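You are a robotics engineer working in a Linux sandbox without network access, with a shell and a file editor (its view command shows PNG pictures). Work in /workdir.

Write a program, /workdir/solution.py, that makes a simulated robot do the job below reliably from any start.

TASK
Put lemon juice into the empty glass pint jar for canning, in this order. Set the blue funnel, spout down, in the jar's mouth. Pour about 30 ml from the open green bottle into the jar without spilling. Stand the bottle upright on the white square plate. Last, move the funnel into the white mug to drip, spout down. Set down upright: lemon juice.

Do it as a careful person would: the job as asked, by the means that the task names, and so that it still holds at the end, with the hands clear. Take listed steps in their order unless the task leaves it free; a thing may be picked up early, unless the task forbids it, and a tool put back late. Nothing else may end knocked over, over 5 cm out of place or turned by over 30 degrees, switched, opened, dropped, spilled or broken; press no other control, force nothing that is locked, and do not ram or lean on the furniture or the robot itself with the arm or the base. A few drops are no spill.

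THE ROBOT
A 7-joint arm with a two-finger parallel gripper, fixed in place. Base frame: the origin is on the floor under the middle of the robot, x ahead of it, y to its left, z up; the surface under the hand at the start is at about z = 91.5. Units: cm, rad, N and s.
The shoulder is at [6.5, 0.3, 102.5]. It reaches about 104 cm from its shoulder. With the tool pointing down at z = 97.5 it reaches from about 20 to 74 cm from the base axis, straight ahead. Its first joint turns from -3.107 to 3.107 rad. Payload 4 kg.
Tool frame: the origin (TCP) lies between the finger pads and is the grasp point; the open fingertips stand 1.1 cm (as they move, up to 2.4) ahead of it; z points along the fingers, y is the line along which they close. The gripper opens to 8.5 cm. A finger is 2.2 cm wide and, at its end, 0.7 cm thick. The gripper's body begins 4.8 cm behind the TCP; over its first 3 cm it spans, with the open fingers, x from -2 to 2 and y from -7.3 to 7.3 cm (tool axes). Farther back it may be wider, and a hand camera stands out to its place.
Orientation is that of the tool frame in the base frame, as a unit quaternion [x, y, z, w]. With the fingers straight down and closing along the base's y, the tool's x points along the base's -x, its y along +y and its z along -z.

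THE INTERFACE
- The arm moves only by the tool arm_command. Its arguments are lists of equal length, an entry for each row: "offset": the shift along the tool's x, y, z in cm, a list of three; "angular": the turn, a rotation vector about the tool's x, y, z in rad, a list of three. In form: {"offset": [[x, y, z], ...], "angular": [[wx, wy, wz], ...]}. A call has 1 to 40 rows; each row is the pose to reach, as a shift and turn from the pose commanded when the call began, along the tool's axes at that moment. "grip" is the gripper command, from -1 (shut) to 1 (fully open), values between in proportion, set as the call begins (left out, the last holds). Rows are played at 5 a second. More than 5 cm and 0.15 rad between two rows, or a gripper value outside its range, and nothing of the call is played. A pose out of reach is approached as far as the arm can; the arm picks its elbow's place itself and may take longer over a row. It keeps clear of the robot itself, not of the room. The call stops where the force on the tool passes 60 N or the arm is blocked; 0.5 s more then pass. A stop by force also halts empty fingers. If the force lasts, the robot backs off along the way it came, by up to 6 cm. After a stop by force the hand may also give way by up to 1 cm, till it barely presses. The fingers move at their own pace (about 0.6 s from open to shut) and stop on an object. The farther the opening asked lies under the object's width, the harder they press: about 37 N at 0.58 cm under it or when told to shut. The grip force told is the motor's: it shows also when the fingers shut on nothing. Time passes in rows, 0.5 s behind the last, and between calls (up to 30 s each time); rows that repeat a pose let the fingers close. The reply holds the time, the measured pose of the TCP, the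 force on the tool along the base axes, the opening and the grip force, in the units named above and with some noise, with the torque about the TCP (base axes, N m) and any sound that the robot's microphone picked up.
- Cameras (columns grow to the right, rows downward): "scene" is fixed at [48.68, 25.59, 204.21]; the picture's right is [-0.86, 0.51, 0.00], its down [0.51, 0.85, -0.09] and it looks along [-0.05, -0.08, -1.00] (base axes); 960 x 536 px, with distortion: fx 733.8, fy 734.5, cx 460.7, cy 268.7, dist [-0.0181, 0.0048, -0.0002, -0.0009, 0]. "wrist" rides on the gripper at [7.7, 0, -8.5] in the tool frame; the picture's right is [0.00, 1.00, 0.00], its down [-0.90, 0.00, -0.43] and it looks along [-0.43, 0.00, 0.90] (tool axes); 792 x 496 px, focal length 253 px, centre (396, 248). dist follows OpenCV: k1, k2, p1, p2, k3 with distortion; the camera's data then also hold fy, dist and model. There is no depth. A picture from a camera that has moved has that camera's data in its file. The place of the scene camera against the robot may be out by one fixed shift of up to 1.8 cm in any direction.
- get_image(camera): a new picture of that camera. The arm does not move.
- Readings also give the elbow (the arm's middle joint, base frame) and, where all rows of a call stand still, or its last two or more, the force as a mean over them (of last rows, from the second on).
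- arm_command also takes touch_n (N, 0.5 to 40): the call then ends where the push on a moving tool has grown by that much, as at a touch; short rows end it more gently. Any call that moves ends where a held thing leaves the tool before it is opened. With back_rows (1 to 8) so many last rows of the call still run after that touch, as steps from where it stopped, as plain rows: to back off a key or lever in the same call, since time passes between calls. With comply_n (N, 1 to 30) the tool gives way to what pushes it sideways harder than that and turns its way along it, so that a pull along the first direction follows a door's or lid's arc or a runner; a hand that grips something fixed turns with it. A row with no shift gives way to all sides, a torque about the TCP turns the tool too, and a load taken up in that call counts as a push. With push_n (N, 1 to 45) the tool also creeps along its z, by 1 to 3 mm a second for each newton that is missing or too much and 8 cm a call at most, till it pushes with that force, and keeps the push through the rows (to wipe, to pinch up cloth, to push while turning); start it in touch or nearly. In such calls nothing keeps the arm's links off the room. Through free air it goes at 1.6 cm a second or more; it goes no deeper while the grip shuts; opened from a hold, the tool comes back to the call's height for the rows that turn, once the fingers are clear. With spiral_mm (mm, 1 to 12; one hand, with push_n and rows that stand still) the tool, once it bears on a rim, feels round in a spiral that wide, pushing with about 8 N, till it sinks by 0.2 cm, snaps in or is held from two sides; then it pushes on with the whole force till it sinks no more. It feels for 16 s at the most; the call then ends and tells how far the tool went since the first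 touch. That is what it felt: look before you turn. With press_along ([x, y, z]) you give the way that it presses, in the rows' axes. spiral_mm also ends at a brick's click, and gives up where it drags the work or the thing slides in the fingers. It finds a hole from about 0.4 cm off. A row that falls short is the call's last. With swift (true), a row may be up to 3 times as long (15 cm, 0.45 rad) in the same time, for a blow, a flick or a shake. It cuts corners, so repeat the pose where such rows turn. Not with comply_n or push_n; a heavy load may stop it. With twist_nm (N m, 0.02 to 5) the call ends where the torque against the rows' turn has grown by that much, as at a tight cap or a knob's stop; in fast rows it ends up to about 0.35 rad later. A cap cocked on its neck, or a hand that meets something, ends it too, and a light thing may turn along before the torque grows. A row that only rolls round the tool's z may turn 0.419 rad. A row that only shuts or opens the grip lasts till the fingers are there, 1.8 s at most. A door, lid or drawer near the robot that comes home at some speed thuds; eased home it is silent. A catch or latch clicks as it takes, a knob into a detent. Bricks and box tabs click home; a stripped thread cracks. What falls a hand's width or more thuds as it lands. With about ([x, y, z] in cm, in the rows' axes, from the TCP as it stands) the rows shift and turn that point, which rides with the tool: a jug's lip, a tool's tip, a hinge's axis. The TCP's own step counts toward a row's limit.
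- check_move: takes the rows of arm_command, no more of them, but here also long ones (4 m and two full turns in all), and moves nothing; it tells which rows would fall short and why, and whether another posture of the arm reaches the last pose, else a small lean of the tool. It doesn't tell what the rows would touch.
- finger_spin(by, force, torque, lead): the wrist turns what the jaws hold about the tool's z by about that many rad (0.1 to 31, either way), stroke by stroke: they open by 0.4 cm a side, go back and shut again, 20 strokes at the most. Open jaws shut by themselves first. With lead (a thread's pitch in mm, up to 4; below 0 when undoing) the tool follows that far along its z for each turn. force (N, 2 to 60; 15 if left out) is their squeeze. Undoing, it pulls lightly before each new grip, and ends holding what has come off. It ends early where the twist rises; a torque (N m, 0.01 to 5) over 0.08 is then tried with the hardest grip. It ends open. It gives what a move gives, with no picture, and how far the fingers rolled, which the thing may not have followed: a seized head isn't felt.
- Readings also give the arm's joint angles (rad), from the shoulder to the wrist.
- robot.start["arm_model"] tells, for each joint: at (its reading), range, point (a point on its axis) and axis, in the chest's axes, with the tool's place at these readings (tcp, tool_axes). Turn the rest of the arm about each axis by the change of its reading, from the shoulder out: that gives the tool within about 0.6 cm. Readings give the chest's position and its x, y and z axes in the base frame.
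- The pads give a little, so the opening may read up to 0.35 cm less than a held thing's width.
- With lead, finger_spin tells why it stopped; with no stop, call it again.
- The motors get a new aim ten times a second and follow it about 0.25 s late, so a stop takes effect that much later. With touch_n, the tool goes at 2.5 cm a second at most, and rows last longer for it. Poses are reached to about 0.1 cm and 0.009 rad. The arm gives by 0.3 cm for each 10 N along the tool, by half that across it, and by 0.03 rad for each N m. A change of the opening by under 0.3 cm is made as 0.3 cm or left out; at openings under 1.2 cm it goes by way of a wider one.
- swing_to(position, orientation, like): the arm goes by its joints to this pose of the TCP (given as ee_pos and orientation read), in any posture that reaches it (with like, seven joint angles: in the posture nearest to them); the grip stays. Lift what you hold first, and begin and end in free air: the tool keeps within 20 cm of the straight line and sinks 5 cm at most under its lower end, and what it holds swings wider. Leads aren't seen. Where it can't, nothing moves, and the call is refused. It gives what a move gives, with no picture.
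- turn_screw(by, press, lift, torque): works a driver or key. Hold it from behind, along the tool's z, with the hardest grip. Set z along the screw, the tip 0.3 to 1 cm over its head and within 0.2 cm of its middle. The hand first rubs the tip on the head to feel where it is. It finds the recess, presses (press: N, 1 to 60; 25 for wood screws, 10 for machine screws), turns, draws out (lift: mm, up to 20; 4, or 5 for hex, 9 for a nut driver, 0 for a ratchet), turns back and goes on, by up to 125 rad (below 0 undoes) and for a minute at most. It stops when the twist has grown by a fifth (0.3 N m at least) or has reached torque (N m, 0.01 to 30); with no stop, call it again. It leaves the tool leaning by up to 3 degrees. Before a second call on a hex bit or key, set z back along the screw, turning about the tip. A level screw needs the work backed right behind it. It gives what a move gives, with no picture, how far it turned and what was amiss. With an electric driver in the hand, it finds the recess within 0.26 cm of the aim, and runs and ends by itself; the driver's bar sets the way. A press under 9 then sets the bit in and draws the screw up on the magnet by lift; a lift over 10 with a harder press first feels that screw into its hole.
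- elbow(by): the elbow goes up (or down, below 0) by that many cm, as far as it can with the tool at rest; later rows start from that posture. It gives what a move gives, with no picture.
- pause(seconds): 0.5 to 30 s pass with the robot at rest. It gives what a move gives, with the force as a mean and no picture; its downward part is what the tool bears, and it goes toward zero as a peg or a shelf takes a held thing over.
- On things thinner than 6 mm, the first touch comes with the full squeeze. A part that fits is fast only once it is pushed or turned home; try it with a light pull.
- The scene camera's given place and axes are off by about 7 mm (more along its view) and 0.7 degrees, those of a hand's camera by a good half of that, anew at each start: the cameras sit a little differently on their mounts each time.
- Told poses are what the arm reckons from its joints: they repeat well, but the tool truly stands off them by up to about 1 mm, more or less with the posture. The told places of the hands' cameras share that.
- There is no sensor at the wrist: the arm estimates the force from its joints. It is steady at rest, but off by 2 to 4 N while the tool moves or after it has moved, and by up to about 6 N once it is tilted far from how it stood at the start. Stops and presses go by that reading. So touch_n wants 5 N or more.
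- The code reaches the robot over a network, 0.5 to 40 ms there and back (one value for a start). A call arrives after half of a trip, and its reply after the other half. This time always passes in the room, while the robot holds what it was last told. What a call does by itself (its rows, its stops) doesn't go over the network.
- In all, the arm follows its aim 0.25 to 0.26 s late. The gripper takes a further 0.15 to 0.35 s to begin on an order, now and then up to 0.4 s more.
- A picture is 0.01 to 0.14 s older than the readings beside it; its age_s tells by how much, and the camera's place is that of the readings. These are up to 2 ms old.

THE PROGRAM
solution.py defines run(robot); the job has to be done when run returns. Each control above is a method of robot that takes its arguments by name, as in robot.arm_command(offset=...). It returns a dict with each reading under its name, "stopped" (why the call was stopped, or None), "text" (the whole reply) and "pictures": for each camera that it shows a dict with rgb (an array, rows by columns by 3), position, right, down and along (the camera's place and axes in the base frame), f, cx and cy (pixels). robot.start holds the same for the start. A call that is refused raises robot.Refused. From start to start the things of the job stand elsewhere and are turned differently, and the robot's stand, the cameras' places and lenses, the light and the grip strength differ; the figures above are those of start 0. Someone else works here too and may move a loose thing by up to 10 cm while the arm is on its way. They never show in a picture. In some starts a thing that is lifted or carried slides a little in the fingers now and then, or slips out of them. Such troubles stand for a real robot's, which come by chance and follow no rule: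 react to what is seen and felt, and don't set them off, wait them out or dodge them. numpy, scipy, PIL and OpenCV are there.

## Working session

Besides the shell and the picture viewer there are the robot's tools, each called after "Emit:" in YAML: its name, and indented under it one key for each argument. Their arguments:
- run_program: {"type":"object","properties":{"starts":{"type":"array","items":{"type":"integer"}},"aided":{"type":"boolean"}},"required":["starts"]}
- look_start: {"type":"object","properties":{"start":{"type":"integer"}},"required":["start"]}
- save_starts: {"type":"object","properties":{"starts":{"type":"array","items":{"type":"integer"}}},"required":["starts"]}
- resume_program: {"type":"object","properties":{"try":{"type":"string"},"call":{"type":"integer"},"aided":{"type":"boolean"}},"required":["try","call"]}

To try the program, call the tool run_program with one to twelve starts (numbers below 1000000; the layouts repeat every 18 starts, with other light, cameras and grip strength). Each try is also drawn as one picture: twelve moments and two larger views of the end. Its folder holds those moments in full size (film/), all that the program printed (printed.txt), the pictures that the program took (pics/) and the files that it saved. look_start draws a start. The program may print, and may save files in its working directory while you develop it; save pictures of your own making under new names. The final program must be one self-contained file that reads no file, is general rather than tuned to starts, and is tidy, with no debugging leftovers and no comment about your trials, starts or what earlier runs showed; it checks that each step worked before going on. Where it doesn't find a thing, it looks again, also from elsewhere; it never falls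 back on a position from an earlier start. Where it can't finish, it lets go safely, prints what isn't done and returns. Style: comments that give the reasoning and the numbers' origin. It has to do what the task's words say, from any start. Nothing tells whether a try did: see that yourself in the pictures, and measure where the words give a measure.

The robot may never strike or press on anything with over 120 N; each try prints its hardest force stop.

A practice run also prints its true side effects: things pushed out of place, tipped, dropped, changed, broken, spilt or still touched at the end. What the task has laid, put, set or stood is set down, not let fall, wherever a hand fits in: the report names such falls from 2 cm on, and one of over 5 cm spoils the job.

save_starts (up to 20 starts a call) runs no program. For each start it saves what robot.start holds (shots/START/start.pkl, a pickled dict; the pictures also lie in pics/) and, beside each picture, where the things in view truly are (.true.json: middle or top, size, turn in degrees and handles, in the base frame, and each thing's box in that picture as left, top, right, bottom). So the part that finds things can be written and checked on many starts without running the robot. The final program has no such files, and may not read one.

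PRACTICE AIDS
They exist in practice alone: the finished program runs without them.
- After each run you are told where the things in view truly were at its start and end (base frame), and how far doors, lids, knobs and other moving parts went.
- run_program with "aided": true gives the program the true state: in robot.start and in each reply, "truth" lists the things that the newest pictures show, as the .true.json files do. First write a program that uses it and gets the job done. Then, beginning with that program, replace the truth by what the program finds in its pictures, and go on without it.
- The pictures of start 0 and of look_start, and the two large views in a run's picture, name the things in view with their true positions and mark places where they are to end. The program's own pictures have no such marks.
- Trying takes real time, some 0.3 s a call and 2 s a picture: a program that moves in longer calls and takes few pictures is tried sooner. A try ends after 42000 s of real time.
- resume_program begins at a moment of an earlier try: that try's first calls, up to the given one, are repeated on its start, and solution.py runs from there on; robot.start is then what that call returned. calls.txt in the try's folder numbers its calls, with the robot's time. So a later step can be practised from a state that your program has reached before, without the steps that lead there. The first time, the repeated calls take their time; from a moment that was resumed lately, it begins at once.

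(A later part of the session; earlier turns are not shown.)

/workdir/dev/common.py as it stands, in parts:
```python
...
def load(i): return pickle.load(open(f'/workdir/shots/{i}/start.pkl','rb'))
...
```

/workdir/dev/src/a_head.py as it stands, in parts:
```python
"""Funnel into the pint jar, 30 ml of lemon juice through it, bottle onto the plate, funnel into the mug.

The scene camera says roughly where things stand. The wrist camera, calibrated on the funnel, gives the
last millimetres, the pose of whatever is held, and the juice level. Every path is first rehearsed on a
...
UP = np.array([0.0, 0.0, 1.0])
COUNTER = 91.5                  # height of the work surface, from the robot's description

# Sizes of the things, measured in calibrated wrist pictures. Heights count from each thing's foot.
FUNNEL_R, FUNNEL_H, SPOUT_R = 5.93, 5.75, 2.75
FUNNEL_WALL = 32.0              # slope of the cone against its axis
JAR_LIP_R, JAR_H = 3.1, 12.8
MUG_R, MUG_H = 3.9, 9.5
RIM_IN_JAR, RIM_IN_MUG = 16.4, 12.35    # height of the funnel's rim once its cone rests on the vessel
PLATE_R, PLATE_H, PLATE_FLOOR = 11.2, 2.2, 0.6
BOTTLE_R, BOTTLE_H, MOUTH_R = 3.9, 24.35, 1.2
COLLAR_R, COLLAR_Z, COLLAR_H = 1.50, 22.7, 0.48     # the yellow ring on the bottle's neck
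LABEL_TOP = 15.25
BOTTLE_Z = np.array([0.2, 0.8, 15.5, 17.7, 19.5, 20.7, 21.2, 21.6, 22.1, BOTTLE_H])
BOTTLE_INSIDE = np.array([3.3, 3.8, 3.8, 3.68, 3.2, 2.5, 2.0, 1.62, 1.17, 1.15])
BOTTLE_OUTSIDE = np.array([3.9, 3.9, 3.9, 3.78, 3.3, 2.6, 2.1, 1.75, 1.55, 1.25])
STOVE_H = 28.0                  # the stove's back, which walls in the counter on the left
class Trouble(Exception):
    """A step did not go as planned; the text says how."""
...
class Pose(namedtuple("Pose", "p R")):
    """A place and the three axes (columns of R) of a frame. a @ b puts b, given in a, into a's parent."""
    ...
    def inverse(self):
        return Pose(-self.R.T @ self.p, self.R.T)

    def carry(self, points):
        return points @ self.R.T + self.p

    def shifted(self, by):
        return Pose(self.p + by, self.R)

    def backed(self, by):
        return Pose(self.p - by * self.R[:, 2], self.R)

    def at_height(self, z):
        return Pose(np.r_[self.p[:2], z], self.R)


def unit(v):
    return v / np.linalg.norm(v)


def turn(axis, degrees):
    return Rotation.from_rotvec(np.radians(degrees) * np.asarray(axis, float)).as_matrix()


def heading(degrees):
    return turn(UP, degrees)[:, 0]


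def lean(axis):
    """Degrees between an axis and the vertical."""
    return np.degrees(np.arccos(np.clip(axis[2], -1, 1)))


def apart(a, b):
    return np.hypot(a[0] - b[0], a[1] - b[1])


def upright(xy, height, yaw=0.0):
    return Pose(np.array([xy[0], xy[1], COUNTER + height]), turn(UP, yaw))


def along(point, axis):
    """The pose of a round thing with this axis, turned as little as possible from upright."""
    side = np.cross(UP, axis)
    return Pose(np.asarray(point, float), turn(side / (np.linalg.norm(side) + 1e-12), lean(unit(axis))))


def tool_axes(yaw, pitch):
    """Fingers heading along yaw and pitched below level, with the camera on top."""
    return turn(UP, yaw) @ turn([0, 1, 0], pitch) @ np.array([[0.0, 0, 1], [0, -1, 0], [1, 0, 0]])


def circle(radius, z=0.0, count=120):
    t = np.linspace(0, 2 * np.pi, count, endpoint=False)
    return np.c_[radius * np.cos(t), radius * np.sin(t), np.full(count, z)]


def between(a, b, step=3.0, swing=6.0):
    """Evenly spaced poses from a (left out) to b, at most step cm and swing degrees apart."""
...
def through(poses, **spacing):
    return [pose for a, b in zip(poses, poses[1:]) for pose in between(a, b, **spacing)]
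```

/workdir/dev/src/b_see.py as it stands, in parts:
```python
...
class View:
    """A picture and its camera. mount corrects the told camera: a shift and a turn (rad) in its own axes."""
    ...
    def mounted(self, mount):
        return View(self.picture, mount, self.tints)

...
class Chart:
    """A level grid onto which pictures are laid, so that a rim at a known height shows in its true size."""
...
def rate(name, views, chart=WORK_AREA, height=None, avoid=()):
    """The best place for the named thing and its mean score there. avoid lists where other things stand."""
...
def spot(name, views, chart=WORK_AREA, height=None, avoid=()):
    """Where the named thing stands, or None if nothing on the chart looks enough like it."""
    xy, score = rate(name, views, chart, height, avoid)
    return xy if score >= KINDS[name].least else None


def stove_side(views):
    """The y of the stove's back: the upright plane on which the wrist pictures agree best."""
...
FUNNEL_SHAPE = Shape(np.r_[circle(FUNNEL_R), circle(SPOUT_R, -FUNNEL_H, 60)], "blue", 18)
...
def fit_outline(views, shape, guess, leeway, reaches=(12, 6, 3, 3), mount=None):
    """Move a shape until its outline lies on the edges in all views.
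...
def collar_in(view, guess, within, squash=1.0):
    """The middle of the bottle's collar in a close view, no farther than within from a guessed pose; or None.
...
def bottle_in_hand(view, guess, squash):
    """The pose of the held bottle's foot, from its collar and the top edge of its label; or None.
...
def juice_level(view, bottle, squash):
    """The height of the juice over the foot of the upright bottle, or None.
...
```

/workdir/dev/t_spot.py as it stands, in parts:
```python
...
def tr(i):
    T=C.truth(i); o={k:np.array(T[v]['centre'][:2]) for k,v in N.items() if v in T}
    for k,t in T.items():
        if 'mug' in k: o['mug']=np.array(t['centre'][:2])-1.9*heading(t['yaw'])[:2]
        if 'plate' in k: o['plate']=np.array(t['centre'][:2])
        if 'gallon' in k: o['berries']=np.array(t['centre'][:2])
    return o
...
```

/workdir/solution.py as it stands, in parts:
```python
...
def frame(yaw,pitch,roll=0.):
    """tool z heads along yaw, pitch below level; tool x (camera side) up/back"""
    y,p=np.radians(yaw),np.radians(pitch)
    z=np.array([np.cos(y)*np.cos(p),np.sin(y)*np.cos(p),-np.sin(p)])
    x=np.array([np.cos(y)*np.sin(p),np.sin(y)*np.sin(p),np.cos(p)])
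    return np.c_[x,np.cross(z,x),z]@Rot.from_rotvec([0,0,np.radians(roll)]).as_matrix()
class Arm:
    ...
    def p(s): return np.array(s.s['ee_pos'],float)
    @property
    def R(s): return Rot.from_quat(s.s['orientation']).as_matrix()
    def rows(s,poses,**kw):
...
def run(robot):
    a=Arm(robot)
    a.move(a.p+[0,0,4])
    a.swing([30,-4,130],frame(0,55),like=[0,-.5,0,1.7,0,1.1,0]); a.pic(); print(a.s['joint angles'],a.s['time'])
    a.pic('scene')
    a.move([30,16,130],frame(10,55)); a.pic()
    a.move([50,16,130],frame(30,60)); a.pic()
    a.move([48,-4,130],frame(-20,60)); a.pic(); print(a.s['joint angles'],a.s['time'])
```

View /tmp/m.png

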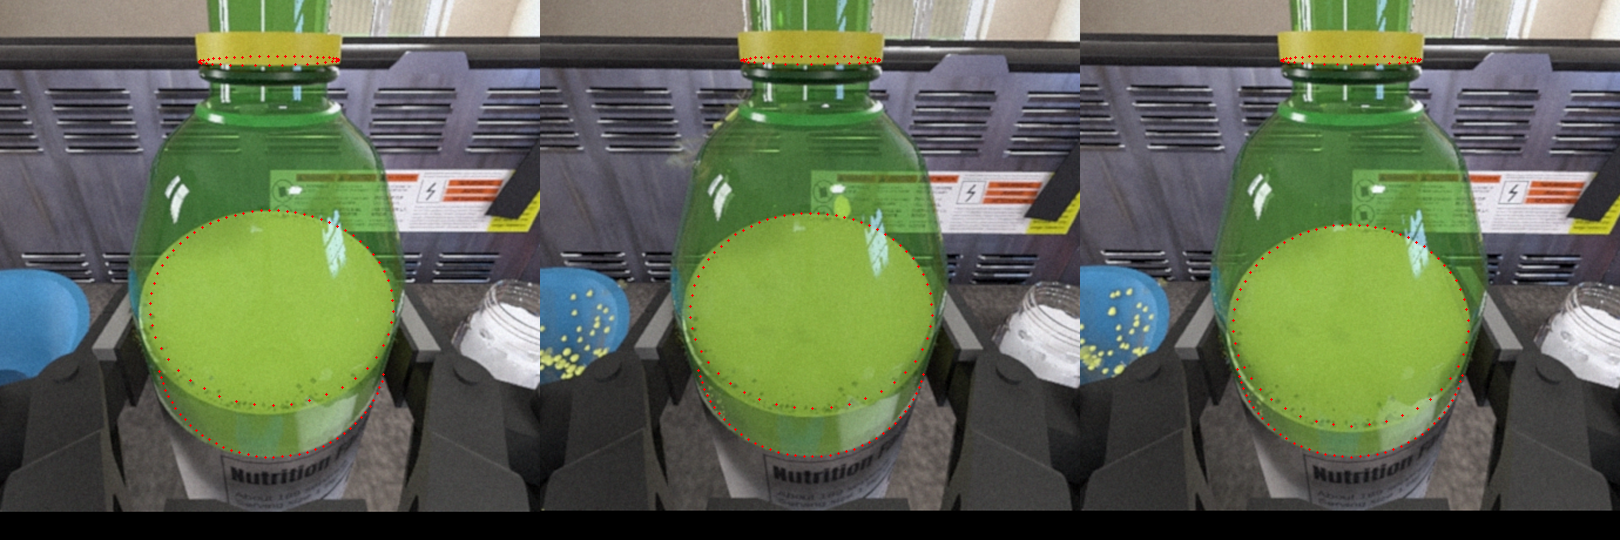

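```bash
cd /workdir/dev/src
cat > c_plan.py <<'E'
# ---------------------------------------------------------------------------------------------- planning

def box(x, y, z):
    """Points, 2 cm apart at most, on the faces of a box given by its three spans."""
    axes = [np.linspace(low, high, int((high - low) / 2) + 2) for low, high in (x, y, z)]
    points = np.stack(np.meshgrid(*axes), -1).reshape(-1, 3)
    return points[np.isin(points[:, 0], x).astype(int) + np.isin(points[:, 1], y) + np.isin(points[:, 2], z) >= 2]


def hand_body(opening):
    """Points on the hand in the tool frame: the told sizes, and the rest measured in scene pictures."""
    half, tip = opening / 2, np.interp(opening, [0, 5, 8.5], [2.4, 2.1, 1.1])
    knuckle = np.interp(opening, [0, 8.5], [6.6, 7.4])
    finger = np.r_[box((-1.1, 1.1), (half, half + 0.7), (-1.2, tip)),
                   box((-1.4, 1.4), (half, half + 2.0), (-3.5, -2.0)),
                   box((-2.0, 2.0), (3.0, knuckle), (-9.7, -4.5))]
    wrist = [circle(4.7, z, 10) for z in np.arange(-30, -13, 3.0)]
    return np.vstack([finger, finger * [1, -1, 1], circle(3.8, -8, 12), circle(3.8, -11, 12), *wrist,
                      box((-5.5, -3.5), (-2.0, 2.0), (-12.0, -8.5)),        # the block under the hand
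                      box((6.5, 9.5), (-2.5, 2.5), (-11.0, -8.5)),          # the camera
                      box((4.5, 7.7), (-4.8, 4.8), (-17.0, -13.5))])        # the housing behind it


FUNNEL_BODY = np.r_[circle(FUNNEL_R, 0, 20), circle(SPOUT_R, -FUNNEL_H, 10)]
BOTTLE_BODY = np.vstack([circle(np.interp(z, BOTTLE_Z, BOTTLE_OUTSIDE), z, 12) for z in np.linspace(0, BOTTLE_H, 10)])


class Room:
    """Where things stand, and how far a point is from them."""

    # Upright cylinders (radius, height) that enclose each thing; the mug's takes in its handle.
    HULLS = {"jar": [(4.5, JAR_H)], "mug": [(7.7, MUG_H)], "berries": [(8.0, 23.0)], "plate": [(12.5, PLATE_H)],
             "bottle": [(BOTTLE_R, 19.0), (3.3, 21.0), (2.0, BOTTLE_H)]}
    POST = (-6.0, 17.0, 4.0, 250.0)     # the scene camera's post on the robot's stand
    RIGHT_LIMIT = -42.0                 # the canning pot stands beyond this y

    def __init__(self):
        self.xy = {}            # name -> place on the counter
        self.funnel = None      # pose of the middle of the funnel's rim
        self.stove = None       # y of the stove's back

    def gap(self, points, skip=(), floor=2.0):
        """The least distance from the points to anything; floor allows for flat clutter on the counter."""
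        cylinders = [(*xy, radius, COUNTER + height) for name, xy in self.xy.items() if name not in skip
                     for radius, height in self.HULLS[name]] + [self.POST]
        if "funnel" not in skip:
            top = self.funnel.p[2] + FUNNEL_R * np.sin(np.radians(lean(self.funnel.R[:, 2])))
            cylinders.append((*self.funnel.p[:2], FUNNEL_R, top))
        x, y, z = np.reshape(points, (-1, 3)).T
        outside = [(np.hypot(x - cx, y - cy) - radius, z - top) for cx, cy, radius, top in cylinders]
        # The ledge on top of the stove's back stands out by 1 cm.
        outside.append((self.stove - 1.0 - y, z - COUNTER - STOVE_H))
        gaps = [np.where((a > 0) & (b > 0), np.hypot(a, b), np.maximum(a, b)).min() for a, b in outside]
        return min(*gaps, z.min() - COUNTER - floor, y.min() - self.RIGHT_LIMIT)

    def sweep(self, body, poses, **options):
        return self.gap(np.array([pose.carry(body) for pose in poses]), **options)


class Chain:
    """The arm's joints, to rehearse paths: left to itself, the arm takes the smallest joint steps."""

    LINK_R = 6.0        # encloses the links round the lines between the joints
    SPARE = 0.1         # rad kept from the joints' limits

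    def __init__(self, start):
        model, chest = start["arm_model"], Pose(np.array(start["chest position"]), np.array(start["chest axes"]).T)
        self.zero, self.limits = np.array(model["at"]), np.array(model["range"])
        self.points = chest.carry(np.array(model["point"]))
        self.axes = np.array([unit(chest.R @ axis) for axis in model["axis"]])
        self.tool = chest @ Pose(np.array(model["tcp"]), np.array(model["tool_axes"]).T)

    def place(self, angles):
        """The tool's pose, and a point on and the direction of each joint's axis."""
        link, points, axes = Pose(np.zeros(3), np.eye(3)), [], []
        turns = Rotation.from_rotvec(self.axes * (angles - self.zero)[:, None]).as_matrix()
        for point, axis, rotation in zip(self.points, self.axes, turns):
            points.append(link.carry(point))
            axes.append(link.R @ axis)
            link = link @ Pose(point - rotation @ point, rotation)
        return link @ self.tool, np.array(points), np.array(axes)

    def follows(self, angles, poses, room):
        """Whether the arm gets through the poses from these angles, clear of its limits and of the room."""
        angles, links = np.array(angles, float), []
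        low = np.minimum(self.limits[:, 0] + self.SPARE, angles - 0.01)
        high = np.maximum(self.limits[:, 1] - self.SPARE, angles + 0.01)
        for pose in poses:
            for _ in range(2):
                tool, points, axes = self.place(angles)
                miss = np.r_[(pose.p - tool.p) / 100, Rotation.from_matrix(pose.R @ tool.R.T).as_rotvec()]
                step = np.linalg.pinv(np.r_[np.cross(axes, tool.p - points).T / 100, axes.T]) @ miss
                angles += step
                if abs(step).max() > 0.3 or np.any((angles < low) | (angles > high)):
                    return False
            links += [np.linspace(points[1], points[3], 8)[3:], np.linspace(points[3], points[5], 8)]
        return room.gap(np.vstack(links)) > self.LINK_R


# One way to do a move: the poses to pass, the least gap to things on the way, and a cost in cm of gap.
Route = namedtuple("Route", "poses gap cost")


def overhead(start, goal, z):
    """Up to the height z, across, and down to the goal."""
    return [start, start.at_height(max(z, start.p[2])), goal.at_height(max(z, goal.p[2])), goal]


def effort(a, b):
    """The cost of turning the hand: a quarter turn is worth 1 cm of gap."""
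    return Rotation.from_matrix(a.R.T @ b.R).magnitude() / (np.pi / 2)


def pinch(funnel, bearing, flip):
    """The tool's pose with the fingers astride the funnel's wall, at this bearing round its rim."""
    wall = turn(UP, bearing) @ turn([0, 1, 0], FUNNEL_WALL)
    across, down = flip * wall[:, 0], -wall[:, 2]
    # The TCP sits on the rim, so the fingertips end 2.4 cm down the wall and stay above a vessel's lip.
    return funnel @ Pose((FUNNEL_R - 0.24) * heading(bearing), np.c_[np.cross(across, down), across, down])


# ---------------------------------------------------------------------------------------------- pouring

AMOUNT, ENOUGH = 30.0, 26.0     # the amount asked for, and the least that is not topped up
ROW = 0.2                       # s per row
CARRY = 10.5                    # the bottle's foot is kept above the mug and the salt jar
SLICES = np.linspace(BOTTLE_Z[0], BOTTLE_H, 240)
SLICE_R = np.interp(SLICES, BOTTLE_Z, BOTTLE_INSIDE)


def volume(level):
    return float(np.interp(level, SLICES, np.cumsum(np.pi * SLICE_R ** 2) * (SLICES[1] - SLICES[0])))


def capacity(tilt, head=0.0):
    """What the tilted bottle holds with the juice standing this far over its lip."""
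    cos, sin = np.cos(np.radians(tilt)), np.sin(np.radians(tilt))
    surface = BOTTLE_H * cos - SLICE_R[-1] * sin + np.asarray(head)[..., None]
    chord = np.clip((SLICES * cos - surface) / (sin * SLICE_R), -1, 1)
    return np.sum(SLICE_R ** 2 * (np.arccos(chord) - chord * np.sqrt(1 - chord ** 2)), -1) * (SLICES[1] - SLICES[0])


def outflow(juice, tilts):
    """What runs out while the bottle passes these tilts, a row each.

    The rate, 21 ml/s at 1 cm of head and about in proportion to it, is fitted to measured pours.
    """
    heads, left = np.linspace(0, 2, 11), juice
    for tilt in np.interp(np.arange(0, len(tilts) - 1, 0.25), np.arange(len(tilts)), tilts):
        left -= ROW / 4 * 21.0 * np.interp(left, capacity(tilt, heads), heads) ** 1.07
    return juice - left


def dip(juice, wanted):
    """The tilts, a row each, of a short dip that pours the wanted amount.

    A slow trickle creeps back along the neck and splashes, so the bottle goes briskly some 4 degrees past
    the tilt at which it begins to run. It is righted while it still runs, which also makes the amount
    depend less on knowing that tilt exactly.
    """
    onset = brentq(lambda tilt: capacity(tilt) - juice, 40, 110)
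    hold = max(2, round(wanted / 2.0) - 1)

    def tilts(past):
        return onset + np.r_[-5.0, -0.5, [past] * hold, -2.0, -8.0, -10.0]

    return tilts(brentq(lambda past: outflow(juice, tilts(past)) - wanted, 0, 7.5))


def pouring_pose(rim, yaw, side, tilt):
    """The bottle's pose at a tilt about its x, which heads along yaw, on the way to pouring into the funnel."""
    axes = turn(UP, yaw) @ turn([1, 0, 0], side * tilt)
    toward = -side * heading(yaw + 90)
    lip = np.array([0, -side * MOUTH_R, BOTTLE_H])
    # The stream falls in an arc: from 1 cm short of the middle it passes through the funnel's throat.
    short = np.interp(tilt, [0, 55], [11.5, 1.0])
    z = np.linspace(0, BOTTLE_H, 100)
    belly = (np.c_[0 * z, -side * (np.interp(z, BOTTLE_Z, BOTTLE_OUTSIDE) + 0.8), z] - lip) @ axes.T
    over_funnel = belly @ toward > short - FUNNEL_R - 0.8
    height = max(rim[2] - belly[over_funnel, 2].min(initial=-1.5), COUNTER + CARRY - 0.8 - belly[:, 2].min())
    return Pose(np.r_[rim[:2], height] - short * toward - axes @ lip, axes)


E
cat > d_job.py <<'E'
# ---------------------------------------------------------------------------------------------- the arm

class Arm:
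    """Moves given as poses in the base frame. A move that is stopped or falls short raises Trouble."""

    def __init__(self, robot):
        self.robot, self.reading = robot, robot.start
        self.mount = np.zeros(6)

    @property
    def pose(self):
        return Pose(np.array(self.reading["ee_pos"], float), Rotation.from_quat(self.reading["orientation"]).as_matrix())

    @property
    def opening(self):
        return self.reading["opening"]

    def play(self, poses, **options):
        """Play the poses as rows and tell why that was stopped, if it was."""
        for first in range(0, len(poses), 40):
            steps = [self.pose.inverse() @ pose for pose in poses[first:first + 40]]
            self.reading = self.robot.arm_command(
                offset=[step.p.tolist() for step in steps],
                angular=[Rotation.from_matrix(step.R).as_rotvec().tolist() for step in steps], **options)
            if self.reading["stopped"]:
                return self.reading["stopped"]
        return None

    def rows(self, poses, **options):
        stopped = self.play(poses, **options)
        if stopped or np.linalg.norm(self.pose.p - poses[-1].p) > 1.0:
            raise Trouble(f"a move did not arrive ({stopped or 'out of reach'})")

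    def move(self, *poses, step=3.0, swing=6.0, **options):
        """Go through the poses, resting for a row at each so that no corner is cut."""
        rows = []
        for a, b in zip((self.pose,) + poses, poses):
            rows += between(a, b, step, swing) + [b]
        self.rows(rows, **options)

    def lower(self, goal, force):
        """Creep to the goal and tell how far above it something was touched, or None if nothing was."""
        stopped = self.play(between(self.pose, goal, step=0.3), touch_n=force)
        return self.pose.p[2] - goal.p[2] if stopped else None

    def grip(self, opening):
        self.play([self.pose] * 4, grip=grip_order(opening))

    def pause(self, seconds):
        self.reading = self.robot.pause(seconds=seconds)

    def look(self):
        return View(self.robot.get_image(camera="wrist")["pictures"]["wrist"], self.mount)


def grip_order(opening):
    return opening / OPEN * 2 - 1


# ---------------------------------------------------------------------------------------------- the job

OPEN = 8.5
HIGH = COUNTER + 36.0           # at this height the empty hand passes over the bottle and the stove's back
# Where the hand looks from (x, y, yaw, pitch). From the first, the arm is out of the scene camera's way.
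LOOKOUTS = [(30, -4, 0, 55), (30, 16, 10, 55), (50, 16, 30, 60), (48, -4, -20, 60)]
OTHER_LOOKOUTS = [(30, -4, 0, 55), (38, 22, 30, 45), (58, 10, 10, 50), (40, -14, -15, 65)]
ELBOW_UP = [0.0, -0.5, 0.0, 1.7, 0.0, 1.1, 0.0]     # a posture with every joint far from its limits
# Gripped at this height and pitch, the bottle shows its collar, its juice and its label to the camera.
BOTTLE_GRIP = Pose(15.3 * UP, tool_axes(0, 5))
# Gripped from above at the collar, the fingertips stay over the shoulder.
NECK_GRIP = Pose(23.9 * UP, tool_axes(0, 90))


class Job:
    def __init__(self, robot):
        self.robot, self.arm, self.chain, self.room = robot, Arm(robot), Chain(robot.start), Room()
        self.calibrated = False
        self.views = []                 # the wrist views of the last survey
        self.scene_shift = np.zeros(2)  # corrects the scene camera's told place
        self.poured = 0.0
        self.held = None                # the name of what is in the hand
        self.grasp = None               # the tool's pose in the frame of what it holds
        self.taken_from = None          # the tool's pose when it took that

    # ---- looking

    def scene(self):
        return View(self.robot.get_image(camera="scene")["pictures"]["scene"]).shifted(self.scene_shift)

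    def survey(self, lookouts):
        """Look round with the empty hand and find everything anew."""
        arm, room = self.arm, self.room
        poses = [Pose(np.array([x, y, HIGH + 2.5]), tool_axes(yaw, pitch)) for x, y, yaw, pitch in lookouts]
        arm.move(arm.pose.at_height(max(arm.pose.p[2], HIGH + 2.5)))
        arm.grip(OPEN)
        arm.reading = self.robot.swing_to(position=poses[0].p.tolist(), like=ELBOW_UP,
                                          orientation=Rotation.from_matrix(poses[0].R).as_quat().tolist())
        scene, self.views = self.scene(), [arm.look()]
        for pose in poses[1:]:
            arm.move(pose, step=4.0)
            self.views.append(arm.look())

        self.find_funnel()
        seen = spot("funnel", [scene], Chart(room.funnel.p, 10.0), room.funnel.p[2] - COUNTER)
        if not self.calibrated and seen is not None and apart(seen, room.funnel.p) < 4.0:
            self.scene_shift = self.scene_shift + room.funnel.p[:2] - seen
            scene = scene.shifted(room.funnel.p[:2] - seen)
        if room.stove is None:
            room.stove = stove_side(self.views)

        views = self.views + [scene]
        for name in ("bottle", "plate", "berries", "mug", "jar"):
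            if self.funnel_in(name):
                room.xy[name] = room.funnel.p[:2]
                continue
            avoid = [room.funnel.p, room.xy["bottle"], room.xy["mug"]] if name == "jar" else []
            xy = spot(name, views, avoid=avoid)
            if xy is None and name != "berries":
                raise Trouble(f"the {name} was not found")
            if xy is not None:
                room.xy[name] = xy
        collar = spot("collar", self.views, Chart(room.xy["bottle"], 4.0, cell=0.1))
        if collar is None:
            raise Trouble("the bottle does not stand upright")
        room.xy["bottle"] = collar

    def find_funnel(self):
        """Fit the funnel to the survey's views; while it stands on the counter, that calibrates the camera."""
        heights = (FUNNEL_H, RIM_IN_MUG, RIM_IN_JAR)
        ratings = [rate("funnel", self.views, height=height) for height in heights]
        best = int(np.argmax([score for _, score in ratings]))
        guess = upright(ratings[best][0], heights[best])
        if self.calibrated:
            fit = fit_outline(self.views, FUNNEL_SHAPE, guess, (1.5, 1.0, 8.0))
        else:
            fit = fit_outline(self.views, FUNNEL_SHAPE, guess, (1.5, 0.05, 0.3), mount=np.zeros(6))
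        if np.sum(fit.support > 0.6) < 2:
            raise Trouble("the funnel was not found")
        self.room.funnel = fit.pose
        if not self.calibrated:
            self.arm.mount = fit.mount
            self.views = [view.mounted(fit.mount) for view in self.views]

    def funnel_in(self, vessel):
        height = {"jar": RIM_IN_JAR, "mug": RIM_IN_MUG}.get(vessel, np.inf)
        return abs(self.room.funnel.p[2] - COUNTER - height) < 1.0 and lean(self.room.funnel.R[:, 2]) < 15

    def bottle_on_plate(self):
        # The plate's flat floor reaches 6.5 cm from its middle.
        return apart(self.room.xy["bottle"], self.room.xy["plate"]) < 6.5 - BOTTLE_R

    # ---- choosing a way

    def best(self, routes, least=0.5):
        """The best route that the arm can follow from where it is, or None. Over 4 cm, more gap is no gain."""
        for route in sorted(routes, key=lambda route: route.cost - min(route.gap, 4.0)):
            if route.gap >= least and self.chain.follows(self.arm.reading["joint angles"], through(route.poses), self.room):
                return route
        return None

    def choose(self, routes, what):
        route = self.best(routes)
        if route is None:
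            raise Trouble(f"there is no clear way to {what}")
        return route

    def carrying_gap(self, body, poses, skip):
        """The least gap of the hand and of the body that it holds, on a way through the poses."""
        rows = through(poses)
        return min(self.room.sweep(hand_body(self.arm.opening), rows, skip=skip),
                   self.room.sweep(self.grasp.inverse().carry(body), rows, skip=skip, floor=-4.0))

    # ---- the funnel

    def take_funnel(self):
        arm, room = self.arm, self.room
        vessels = tuple(name for name in ("jar", "mug") if self.funnel_in(name))
        hand, routes = hand_body(3.0), []
        for bearing in range(0, 360, 15):
            for flip in (1, -1):
                grasp = pinch(room.funnel, bearing, flip)
                poses = overhead(arm.pose, grasp.backed(7.0), HIGH) + [grasp, grasp.shifted(12.0 * UP)]
                gap = room.sweep(hand, through(poses[1:]), skip=("funnel",) + vessels, floor=-2.0)
                routes.append(Route(poses, gap, effort(arm.pose, grasp)))
        poses = self.choose(routes, "the funnel").poses
        arm.move(*poses[1:4], grip=grip_order(3.0))

        view = arm.look()
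        fit = fit_outline([view], FUNNEL_SHAPE, room.funnel, (1.0, 0.3, 2.0), reaches=(25, 12, 6, 3))
        if fit.support[0] < 0.45 or apart(fit.pose.p, room.funnel.p) > 1.2:
            raise Trouble("the funnel has been moved")
        if not self.calibrated:
            # A near view together with the far ones tells the camera's shift from its turn.
            fit = fit_outline(self.views + [view], FUNNEL_SHAPE, room.funnel, (1.5, 0.05, 0.3), mount=arm.mount)
            arm.mount, self.calibrated = fit.mount, True
        grasp = poses[4].shifted(fit.pose.p - room.funnel.p)
        room.funnel = fit.pose
        arm.move(grasp.backed(4.0))
        arm.move(grasp, step=0.5, touch_n=8.0)
        arm.grip(0.0)
        self.held, self.taken_from, self.grasp = "funnel", arm.pose, room.funnel.inverse() @ arm.pose
        # A short lift shows whether it is held, before it is high enough to fall far.
        arm.move(arm.pose.shifted(1.5 * UP), step=0.5)
        self.see_held_funnel(arm.look())
        arm.move(arm.pose.shifted(3.0 * UP), step=1.0)

    def see_held_funnel(self, view):
        """Measure how the funnel sits in the fingers."""
        guess = self.arm.pose @ self.grasp.inverse()
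        fit = fit_outline([view], FUNNEL_SHAPE, guess, (0.7, 0.7, 8.0), reaches=(30, 20, 12, 6, 3))
        # The wall holds the pads 0.4 cm apart.
        if self.arm.opening < 0.15 or fit.support[0] < 0.45:
            raise Trouble("the funnel is not properly in the fingers")
        self.grasp = fit.pose.inverse() @ self.arm.pose

    def funnel_routes(self, vessel, seat, look):
        """Ways to carry the funnel to a vessel; with look, by way of a view from straight above its mouth."""
        arm, xy, routes = self.arm, self.room.xy[vessel], []
        over = seat + 2.7 + 1.5     # the spout goes 2.2 cm into the jar and 2.9 cm into the mug
        for yaw in range(0, 360, 15):
            goal = upright(xy, seat, yaw) @ self.grasp
            above = goal.shifted((over - seat) * UP)
            first = above.shifted(np.r_[xy - above.carry(CAMERA)[:2], 0]) if look else above
            for height in (over, JAR_H + FUNNEL_H + 2.5, BOTTLE_H + FUNNEL_H + 2.5):
                z = above.p[2] + max(height - over, 0)
                poses = overhead(arm.pose, first, z)[:3] + [above.at_height(z), above, goal, goal.backed(5.0)]
                gap = min(self.carrying_gap(FUNNEL_BODY, poses[1:4], ("funnel", vessel)),
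                          self.carrying_gap(FUNNEL_BODY, poses[3:6], ("funnel", vessel)))
                routes.append(Route(poses, gap, effort(arm.pose, goal) + (z - above.p[2]) / 5))
        return routes

    def move_funnel(self, vessel):
        arm, room = self.arm, self.room
        seat = {"jar": RIM_IN_JAR, "mug": RIM_IN_MUG}[vessel]
        self.take_funnel()
        for _ in range(3):
            poses = self.choose(self.funnel_routes(vessel, seat, look=True), f"the {vessel}").poses
            arm.move(*poses[1:3], step=2.0, swing=5.0)
            view = arm.look()
            self.see_held_funnel(view)
            others = [xy for name, xy in room.xy.items() if name in ("jar", "mug", "bottle") and name != vessel]
            xy = spot(vessel, [view], Chart(room.xy[vessel], 1.5 + MUG_R * 2, cell=0.1), avoid=others)
            if xy is None:
                raise Trouble(f"the {vessel} is no longer there")
            room.xy[vessel] = xy
            if apart(xy, view.place) < 1.5:
                break
        else:
            raise Trouble(f"the {vessel} does not stay in its place")

        def seated():
            funnel = poses[5] @ self.grasp.inverse()
            return Pose(upright(room.xy[vessel], seat).p, along(funnel.p, funnel.R[:, 2]).R.T @ funnel.R) @ self.grasp

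        rise = poses[4].p - poses[5].p
        arm.move(seated().at_height(poses[3].p[2]), seated().shifted(rise), step=1.5)
        self.see_held_funnel(arm.look())
        arm.move(seated().shifted(rise), step=1.0, swing=3.0)
        touched = arm.lower(seated().shifted(-0.1 * UP), force=5.0)
        if touched is not None and touched > 1.0:
            raise Trouble(f"the spout did not go into the {vessel}")
        self.release()

    # ---- the bottle

    def side_grasps(self, xy):
        arm, room, routes = self.arm, self.room, []
        hand = hand_body(OPEN)
        for yaw in range(-60, 181, 5):
            grasp = upright(xy, 0, yaw) @ BOTTLE_GRIP
            for back in (10.0, 7.0):
                poses = overhead(arm.pose, grasp.backed(back), HIGH) + [grasp, grasp.shifted(CARRY * UP)]
                gap = room.sweep(hand, through(poses[2:], step=2.0), skip=("bottle",), floor=6.0)
                routes.append(Route(poses, gap, effort(arm.pose, grasp) + (10.0 - back) / 3))
        return routes

    def take_bottle(self, poses, opening):
        """Go to the fourth pose, look at the collar, and grip the bottle as the fifth does."""
        arm, room = self.arm, self.room
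        arm.move(*poses[1:4], grip=grip_order(opening))
        collar = collar_in(arm.look(), upright(room.xy["bottle"], COLLAR_Z), 1.5)
        if collar is None:
            raise Trouble("the bottle has been moved")
        grasp = poses[4].shifted(np.r_[collar[:2] - room.xy["bottle"], 0])
        room.xy["bottle"] = collar[:2]
        arm.move(grasp.backed(6.0))
        arm.move(grasp, step=0.5, touch_n=8.0)
        arm.grip(0.0)
        foot = PLATE_FLOOR if apart(collar, room.xy["plate"]) < PLATE_R else 0.0
        yaw = np.degrees(np.arctan2(arm.pose.R[0, 1], -arm.pose.R[1, 1])) * -1
        self.held, self.taken_from, self.grasp = "bottle", arm.pose, upright(collar, foot, yaw).inverse() @ arm.pose

    def see_held_bottle(self):
        """Measure how the bottle sits in the fingers; gives the view and the bottle's pose."""
        view, tool = self.arm.look(), self.arm.pose
        bottle = bottle_in_hand(view, tool @ self.grasp.inverse(), self.squash()) if self.arm.opening > 6.0 else None
        if bottle is None:
            raise Trouble("the bottle is not properly in the fingers")
        self.grasp = bottle.inverse() @ tool
        return view, bottle

    def squash(self):
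        return self.arm.opening / (2 * BOTTLE_R)

    def juice(self):
        """The millilitres in the bottle, held upright."""
        for _ in range(3):
            self.arm.pause(1.5)     # lets the juice come to rest
            level = juice_level(*self.see_held_bottle(), self.squash())
            if level is not None:
                return volume(level)
        raise Trouble("the juice level cannot be seen")

    def carry_routes(self, goals):
        """Ways to carry the bottle upright to the first of each list of poses, and on through the rest."""
        arm, routes = self.arm, []
        for poses, skip in goals:
            rest = self.carrying_gap(BOTTLE_BODY, poses, ("bottle",) + skip)
            for foot in (CARRY, RIM_IN_JAR + 2.0):
                way = overhead(arm.pose, poses[0], COUNTER + foot + self.grasp.p[2])
                gap = min(rest, self.carrying_gap(BOTTLE_BODY, way[1:], ("bottle",)))
                routes.append(Route(way + poses[1:], gap, effort(arm.pose, poses[0]) + (foot - CARRY) / 8))
        return routes

    def go_to_funnel(self, deepest):
        """Carry the bottle to the funnel; gives the heading and the side from which to pour."""
        room = self.room
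        for _ in range(3):
            ways = [(yaw, side) for yaw in range(-60, 181, 10) for side in (1, -1)]
            tilts = np.linspace(0, deepest, 12)
            goals = [([pouring_pose(room.funnel.p, *way, tilt) @ self.grasp for tilt in tilts], ()) for way in ways]
            routes = self.carry_routes(goals)
            route = self.choose(routes, "pour")
            self.arm.move(*route.poses[1:4], step=1.5, swing=4.0)
            return ways[[r is route for r in routes].index(True) // 2]

    def pour(self):
        arm, room = self.arm, self.room
        juice = self.juice()
        way = self.go_to_funnel(dip(juice - AMOUNT, AMOUNT).max())

        def poses(tilts):
            return [pouring_pose(room.funnel.p, *way, tilt) @ self.grasp for tilt in tilts]

        juice = self.juice()
        for _ in range(5):
            if self.poured >= ENOUGH:
                return
            tilts = dip(juice, AMOUNT - 1.0 - self.poured)
            arm.rows(through([arm.pose] + poses(np.linspace(0, tilts[0], 22)) + poses(tilts[:1]), step=2.0))
            arm.pause(1.0)
            arm.look()
            arm.move(*poses(tilts[:1]))
            arm.rows(poses(tilts[1:]))
            arm.pause(1.5)      # lets the last drop fall into the funnel
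            arm.rows(through([arm.pose] + poses(np.linspace(tilts[-1], 0, 20)), step=2.0))
            before, juice = juice, self.juice()
            self.poured += before - juice
        raise Trouble("too little juice comes out")

    def bottle_to_plate(self):
        arm, room = self.arm, self.room
        goals = []
        for yaw in range(-60, 121, 10):
            goal = upright(room.xy["plate"], PLATE_FLOOR, yaw) @ self.grasp
            goals.append(([goal.shifted(3.0 * UP), goal, goal.backed(8.0)], ("plate",)))
        poses = self.choose(self.carry_routes(goals), "the plate").poses
        before = self.grasp
        arm.move(*poses[1:4], step=1.5, swing=4.0)
        self.see_held_bottle()
        self.set_down(poses[4] @ before.inverse() @ self.grasp)

    def serve(self):
        """Take the bottle, pour what is still missing, and stand it on the plate."""
        arm = self.arm
        self.take_bottle(self.choose(self.side_grasps(self.room.xy["bottle"]), "the bottle").poses, OPEN)
        arm.move(arm.pose.shifted(1.0 * UP), step=0.4)
        self.see_held_bottle()
        if self.poured < ENOUGH:
            self.pour()
        self.bottle_to_plate()

    # ---- letting go

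    def set_down(self, goal):
        """Stand what is held where the tool's pose goal puts it, feeling for the surface, and let go."""
        self.arm.move(goal.shifted(1.0 * UP), step=0.8, swing=3.0)
        if self.arm.lower(goal.shifted(-1.0 * UP), force=6.0) is None:
            raise Trouble("nothing was felt under what is held")
        self.release()

    def release(self):
        arm = self.arm
        arm.grip(2.0 if self.held == "funnel" else OPEN)
        self.held = None
        arm.move(arm.pose.backed(7.0), step=1.0)

    def recover(self):
        """Put back what is held and draw the hand away."""
        raise SystemExit

    # ---- the order of things

    def next_step(self):
        if self.poured < ENOUGH and not self.funnel_in("jar"):
            return lambda: self.move_funnel("jar")
        if self.poured < ENOUGH or not self.bottle_on_plate():
            return self.serve
        if not self.funnel_in("mug"):
            return lambda: self.move_funnel("mug")
        return None


CAMERA = np.array([7.7, 0.0, -8.5])


def run(robot):
    job = Job(robot)
    for _ in range(5):
        try:
            job.survey(LOOKOUTS)
            step = job.next_step()
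            if step is None:
                print(f"Done: {job.poured:.0f} ml poured.")
                return
            step()
        except Trouble as trouble:
            print(trouble)
            return
E
cd ..; cat > build.sh <<'E'
#!/bin/bash
# build.sh [debug tail]
cd /workdir/dev; cat src/a_head.py src/b_see.py src/c_plan.py src/d_job.py $1 > ../solution.py; python -m py_compile ../solution.py && wc -l ../solution.py
E
chmod +x build.sh; ./build.sh
cat > t_plan.py <<'E'
import sys,time; sys.path.insert(0,'/workdir'); sys.path.insert(0,'/workdir/dev')
from t_spot import tr, C
from solution import *
class FakeArm:
    def __init__(s,ch): s.ch=ch; s.opening=8.5; s.home()
    def home(s):
        s.q=np.array([0.047,-0.515,0.141,1.539,0.012,1.503,0.101]); s.go([Pose(np.array([x,y,130.]),tool_axes(a,b)) for x,y,a,b in LOOKOUTS])
    @property
    def pose(s): return s.ch.place(s.q)[0]
    @property
    def reading(s): return {'joint angles':s.q}
    def go(s,poses):
        for pose in through([s.pose]+list(poses)):
            for _ in range(2):
                t,P,W=s.ch.place(s.q); s.q=s.q+np.linalg.pinv(np.r_[np.cross(W,t.p-P).T/100,W.T])@np.r_[(pose.p-t.p)/100,Rotation.from_matrix(pose.R@t.R.T).as_rotvec()]
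    def move(s,*poses,**k): s.go(poses)
class R: pass
def yaw(P): return round(np.degrees(np.arctan2(P.R[1,2],P.R[0,2])))
def setup(i):
    r=R(); r.start=C.load(i); j=Job(r); j.arm=FakeArm(j.chain); T=tr(i); room=j.room
    room.stove=T['plate'][1]+37.7; room.xy={k:T[k] for k in('bottle','plate','mug','jar')}; room.xy['berries']=T['plate']+[19,-5]; room.funnel=upright(T['funnel'],FUNNEL_H)
    return j
if __name__=='__main__':
  for i in map(int,sys.argv[1:]) if sys.argv[1:] else range(18):
    t0=time.time(); j=setup(i); a=j.arm; room=j.room; s=f'{i:2d} '
    def funnel(v,seat):
        global s
        a.home(); hand=hand_body(3.); routes=[]
        for b in range(0,360,15):
            for f in(1,-1):
                g=pinch(room.funnel,b,f); poses=overhead(a.pose,g.backed(7),HIGH)+[g,g.shifted(12*UP)]
                routes.append(Route(poses,room.sweep(hand,through(poses[1:]),skip=('funnel',)+tuple(n for n in('jar','mug') if j.funnel_in(n)),floor=-2),effort(a.pose,g)))
        r=j.choose(routes,'funnel'); a.go(r.poses[1:5]); j.grasp=room.funnel.inverse()@a.pose; a.opening=.4; a.go([a.pose.shifted(4.5*UP)]); s+=f'pinch {yaw(a.pose)} g{r.gap:.1f} '
        r=j.choose(j.funnel_routes(v,seat,True),v); s+=f'{v} {yaw(r.poses[5])} g{r.gap:.1f} up{r.poses[3].p[2]-r.poses[4].p[2]:.0f} | '; room.funnel=upright(room.xy[v],seat)
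    try:
        funnel('jar',RIM_IN_JAR); a.home()
        r=j.best(j.side_grasps(room.xy['bottle']))
        if r is None: s+='NOGRASP '; room.xy['bottle']=room.xy['plate']; r=j.choose(j.side_grasps(room.xy['bottle']),'b')
        a.go(r.poses[1:5]); j.grasp=BOTTLE_GRIP; a.opening=7; s+=f'grasp {yaw(a.pose)} g{r.gap:.1f} '
        ch=j.choose; last=[]; j.choose=lambda r,w:(last.append(ch(r,w)),last[-1])[1]
        w=j.go_to_funnel(86); s+=f'pour {w} g{last[-1].gap:.1f} c{last[-1].cost:.1f} '
        goals=[]
        for y in range(-60,121,10): g=upright(room.xy['plate'],PLATE_FLOOR,y)@j.grasp; goals.append(([g.shifted(3*UP),g,g.backed(8)],('plate',)))
        r=j.choose(j.carry_routes(goals),'plate'); s+=f'plate {yaw(r.poses[4])} g{r.gap:.1f} | '; room.xy['bottle']=room.xy['plate']
        funnel('mug',RIM_IN_MUG)
    except Trouble as e: s+=str(e)
    print(s,round(time.time()-t0))
E
python t_plan.py
```

```text
1075 ../solution.py
 0 pinch 60 g4.7 jar 75 g0.5 up12 | NOGRASP grasp 35 g4.6 there is no clear way to pour 1
 1 pinch 45 g2.8 jar 90 g5.3 up0 | grasp 70 g3.5 there is no clear way to pour 1
 2 pinch -30 g3.2 jar -15 g3.4 up0 | NOGRASP grasp 30 g4.2 there is no clear way to pour 1
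 3 there is no clear way to funnel 0
 4 pinch 45 g2.5 jar 90 g3.9 up0 | grasp 95 g1.7 there is no clear way to pour 1
 5 pinch -30 g0.5 there is no clear way to jar 1
 6 pinch -15 g1.9 jar 0 g7.0 up0 | NOGRASP grasp -40 g4.5 there is no clear way to pour 1
 7 pinch 0 g2.1 jar 105 g6.0 up0 | grasp 85 g1.3 there is no clear way to pour 1
 8 pinch -60 g4.3 jar 0 g8.0 up0 | grasp 45 g4.1 there is no clear way to pour 1
 9 pinch 45 g4.7 jar 120 g5.3 up0 | grasp 70 g4.0 there is no clear way to pour 1
10 pinch 45 g4.7 jar 120 g2.4 up0 | NOGRASP grasp 30 g4.6 there is no clear way to pour 1
11 pinch 60 g2.7 jar 75 g4.4 up0 | grasp 90 g4.5 there is no clear way to pour 1
12 pinch -45 g2.1 jar 0 g6.6 up0 | grasp 70 g4.6 there is no clear way to pour 1
13 pinch 60 g4.7 there is no clear way to jar 0
14 there is no clear way to funnel 0
15 there is no clear way to funnel 0
16 pinch 60 g4.7 there is no clear way to jar 0
17 pinch -45 g4.7 jar 30 g1.8 up12 | grasp 90 g3.2 there is no clear way to pour 1
```

```bash
cd /workdir/dev; cat >> t_plan.py <<'E'
E
python - <<'E'
s=open('t_plan.py').read()
s=s.replace("class R: pass","""class R: pass
def why(ch,angles,poses,room):
    angles=np.array(angles,float); links=[]
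    for k,pose in enumerate(poses):
        for _ in range(2):
            t,P,W=ch.place(angles); st=np.linalg.pinv(np.r_[np.cross(W,t.p-P).T/100,W.T])@np.r_[(pose.p-t.p)/100,Rotation.from_matrix(pose.R@t.R.T).as_rotvec()]; angles+=st
            bad=(angles<ch.limits[:,0]+.1)|(angles>ch.limits[:,1]-.1)
            if abs(st).max()>.3: return f'step@{k}/{len(poses)}'
            if bad.any(): return f'j{np.argmax(bad)+1}@{k}/{len(poses)}'
        links+=[np.linspace(P[1],P[3],8)[3:],np.linspace(P[3],P[5],8)]
    return f'link{room.gap(np.vstack(links)):.1f}'
_ch=Job.choose
def choose(s,routes,what):
    try: return _ch(s,routes,what)
    except Trouble:
        print('   ',what,[f'{yaw(r.poses[4])}:{r.gap:.1f} {why(s.chain,s.arm.q,through(r.poses),s.room)}' for r in sorted(routes,key=lambda r:-r.gap)[:14]]); raise
Job.choose=choose""")
open('t_plan.py','w').write(s)
E
python t_plan.py 1 3 5 13 14 16
```

```text
    pour ['61:0.0 j4@18/43', '-11:0.0 j4@17/46', '89:0.0 j6@6/31', '89:0.0 j6@9/36', '-31:0.0 j4@16/49', '-179:0.0 j6@9/51', '-1:0.0 j4@17/44', '59:0.0 j7@18/32', '59:0.0 j7@23/37', '121:0.0 j6@9/43', '-21:0.0 j4@17/48', '81:0.0 j6@15/43', '101:0.0 j6@10/43', '-51:0.0 j4@17/53']
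 1 pinch 45 g2.8 jar 90 g5.3 up0 | grasp 70 g3.5 there is no clear way to pour 1
    funnel ['-135:4.7 j6@3/26', '105:4.7 j6@6/28', '90:4.3 j6@6/26', '-150:4.3 j6@4/28', '-150:4.2 j6@9/43', '120:3.7 j6@6/29', '120:3.7 j6@6/41', '-165:3.6 j6@8/40', '-165:3.6 j6@4/30', '135:3.2 j6@6/31', '135:3.2 j6@6/39', '105:3.2 j6@7/43', '180:3.0 j6@7/38', '180:3.0 j6@4/32']
 3 there is no clear way to funnel 0
    jar ['135:2.9 j6@31/49', '120:2.6 j6@32/46', '150:2.5 j6@29/51', '165:2.5 j7@12/49', '-180:0.8 j7@12/47', '-15:-0.2 j7@27/32', '105:-0.3 j6@34/44', '0:-0.4 link11.5', '-15:-0.8 j7@15/25', '120:-0.9 link11.0', '15:-1.2 link9.8', '90:-1.2 link11.0', '75:-1.2 link11.2', '-15:-1.3 j7@15/25']
 5 pinch -30 g0.5 there is no clear way to jar 1
    jar ['120:1.6 j6@20/32', '-15:0.4 j7@30/35', '135:-0.3 j6@20/27', '135:-0.3 j6@20/27', '135:-0.3 j6@17/34', '165:-0.7 j6@18/32', '165:-0.7 j6@18/32', '165:-0.7 j6@14/39', '150:-0.9 j6@20/30', '150:-0.9 j6@20/30', '150:-0.9 j6@15/37', '0:-1.1 link17.1', '105:-1.2 link19.2', '15:-1.2 link17.1']
13 pinch 60 g4.7 there is no clear way to jar 1
    funnel ['90:4.7 j6@6/26', '105:4.7 j6@6/28', '105:4.7 j6@7/43', '120:3.5 j6@6/29', '120:3.5 j6@7/41', '90:3.4 j6@8/46', '-105:3.3 j6@4/25', '75:2.9 j6@6/25', '-120:2.7 j6@10/47', '-120:2.7 j6@4/25', '75:2.1 j6@24/47', '135:2.0 j6@6/31', '135:2.0 j6@6/39', '-90:1.5 j6@5/25']
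14 there is no clear way to funnel 0
    jar ['165:2.6 j6@13/39', '150:2.5 j6@14/37', '135:2.5 j6@15/34', '120:2.0 j6@18/34', '180:0.2 j6@16/35', '180:0.2 j6@16/35', '180:0.2 j6@13/42', '105:-0.9 j6@20/34', '90:-1.2 j4@25/35', '30:-1.2 link16.4', '45:-1.2 link16.6', '60:-1.2 link16.7', '75:-1.2 link16.7', '15:-1.3 step@25/38']
16 pinch 60 g4.7 there is no clear way to jar 1
```

```bash
cd /workdir/dev; python - <<'E'
s=open('src/d_job.py').read()
a=s.index('    def take_funnel'); b=s.index('        arm.move(*poses[1:4], grip=grip_order(3.0))')
s=s[:a]+'''    def approaches(self, grasp, back, lift, opening, skip, floor, cost=0.0):
        """Ways for the empty hand to a look from back cm before a grasp, to the grasp, and up by lift."""
        start, hand, before = self.arm.pose, hand_body(opening), grasp.backed(back)
        last = [before, grasp, grasp.shifted(lift * UP)]
        gap = self.room.sweep(hand, through([before] + last, step=2.0), skip=skip, floor=floor)
        if gap < 0:
            return []
        # High up, the wrist cannot bend the hand far down, so lower ways are offered too.
        ways = [overhead(start, before, z) for z in (before.p[2] + 4.0, before.p[2] + 12.0, HIGH)]
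        return [Route(way + last[1:], min(gap, self.room.sweep(hand, through(way)[:-2], floor=floor) + 1.0),
                      cost + effort(start, grasp) - 0.1 * k) for k, way in enumerate(ways)]

    def pinches(self):
        skip = ("funnel",) + tuple(name for name in ("jar", "mug") if self.funnel_in(name))
        return [route for bearing in range(0, 360, 15) for flip in (1, -1)
                for route in self.approaches(pinch(self.room.funnel, bearing, flip), 7.0, 5.0, 3.0, skip, -2.0)]

    def take_funnel(self):
        arm, room = self.arm, self.room
        poses = self.choose(self.pinches(), "the funnel").poses
'''+s[b:]
a=s.index('    def side_grasps'); b=s.index('    def take_bottle')
s=s[:a]+'''    def side_grasps(self, xy):
        return [route for yaw in range(-60, 181, 5) for back in (10.0, 7.0) for route in self.approaches(
            upright(xy, 0, yaw) @ BOTTLE_GRIP, back, CARRY, OPEN, ("bottle",), 6.0, cost=(10.0 - back) / 3)]

'''+s[b:]
s=s.replace("first = above.shifted(np.r_[xy - above.carry(CAMERA)[:2], 0]) if look else above","first = above.shifted(np.r_[xy - above.carry(CAMERA)[:2], 0] / 2)")
open('src/d_job.py','w').write(s)
s=open('t_plan.py').read()
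a=s.index("a.home(); hand="); b=s.index("a.go(r.poses[1:5]); j.grasp=room")
s=s[:a]+"a.home(); r=j.choose(j.pinches(),'funnel'); "+s[b:]
s=s.replace("r=j.best(j.side_grasps(room.xy['bottle']))","""try: r=j.choose(j.side_grasps(room.xy['bottle']),'bottle')
        except Trouble: r=None""")
open('t_plan.py','w').write(s)
E
./build.sh; cat > /tmp/t2.py <<'E'
import sys; sys.path.insert(0,'/workdir/dev')
from t_plan import *
j=setup(1); j.room.funnel=upright(j.room.xy['jar'],RIM_IN_JAR)
for t in range(0,90,4):
    P=pouring_pose(j.room.funnel.p,60,1,t); print(t,round(j.room.gap(P.carry(BOTTLE_BODY),skip=('bottle',)),2),round(j.room.gap((P@BOTTLE_GRIP).carry(hand_body(7)),skip=('bottle',)),2),(P.carry(np.array([0,-MOUTH_R,BOTTLE_H]))-j.room.funnel.p).round(1),end=' | ')
E
python /tmp/t2.py
```

```text
1077 ../solution.py
0 2.87 7.11 [-10.    5.7  17.7] | 4 3.43 6.9 [-9.3  5.4 17.8] | 8 3.91 6.63 [-8.6  5.  17.9] | 12 4.25 6.3 [-8.   4.6 17.8] | 16 4.59 5.91 [-7.3  4.2 17.7] | 20 4.92 5.47 [-6.7  3.8 17.4] | 24 5.23 4.99 [-6.   3.5 17. ] | 28 5.29 4.46 [-5.3  3.1 16.4] | 32 5.22 3.9 [-4.7  2.7 15.8] | 36 5.13 3.32 [-4.   2.3 15.1] | 40 5.02 2.75 [-3.3  1.9 14.2] | 44 4.52 2.25 [-2.7  1.5 13.2] | 48 3.96 1.75 [-2.   1.2 12.2] | 52 3.38 1.1 [-1.4  0.8 11. ] | 56 2.96 0.38 [-0.9  0.5  9.8] | 60 2.28 -0.07 [-0.9  0.5  8.5] | 64 1.68 0.18 [-0.9  0.5  7.1] | 68 1.66 0.6 [-0.9  0.5  5.9] | 72 1.54 1.03 [-0.9  0.5  5.4] | 76 1.39 1.46 [-0.9  0.5  4.9] | 80 1.22 1.88 [-0.9  0.5  4.4] | 84 1.0 2.28 [-0.9  0.5  3.8] | 88 0.96 2.6 [-0.9  0.5  3.3] | 
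```

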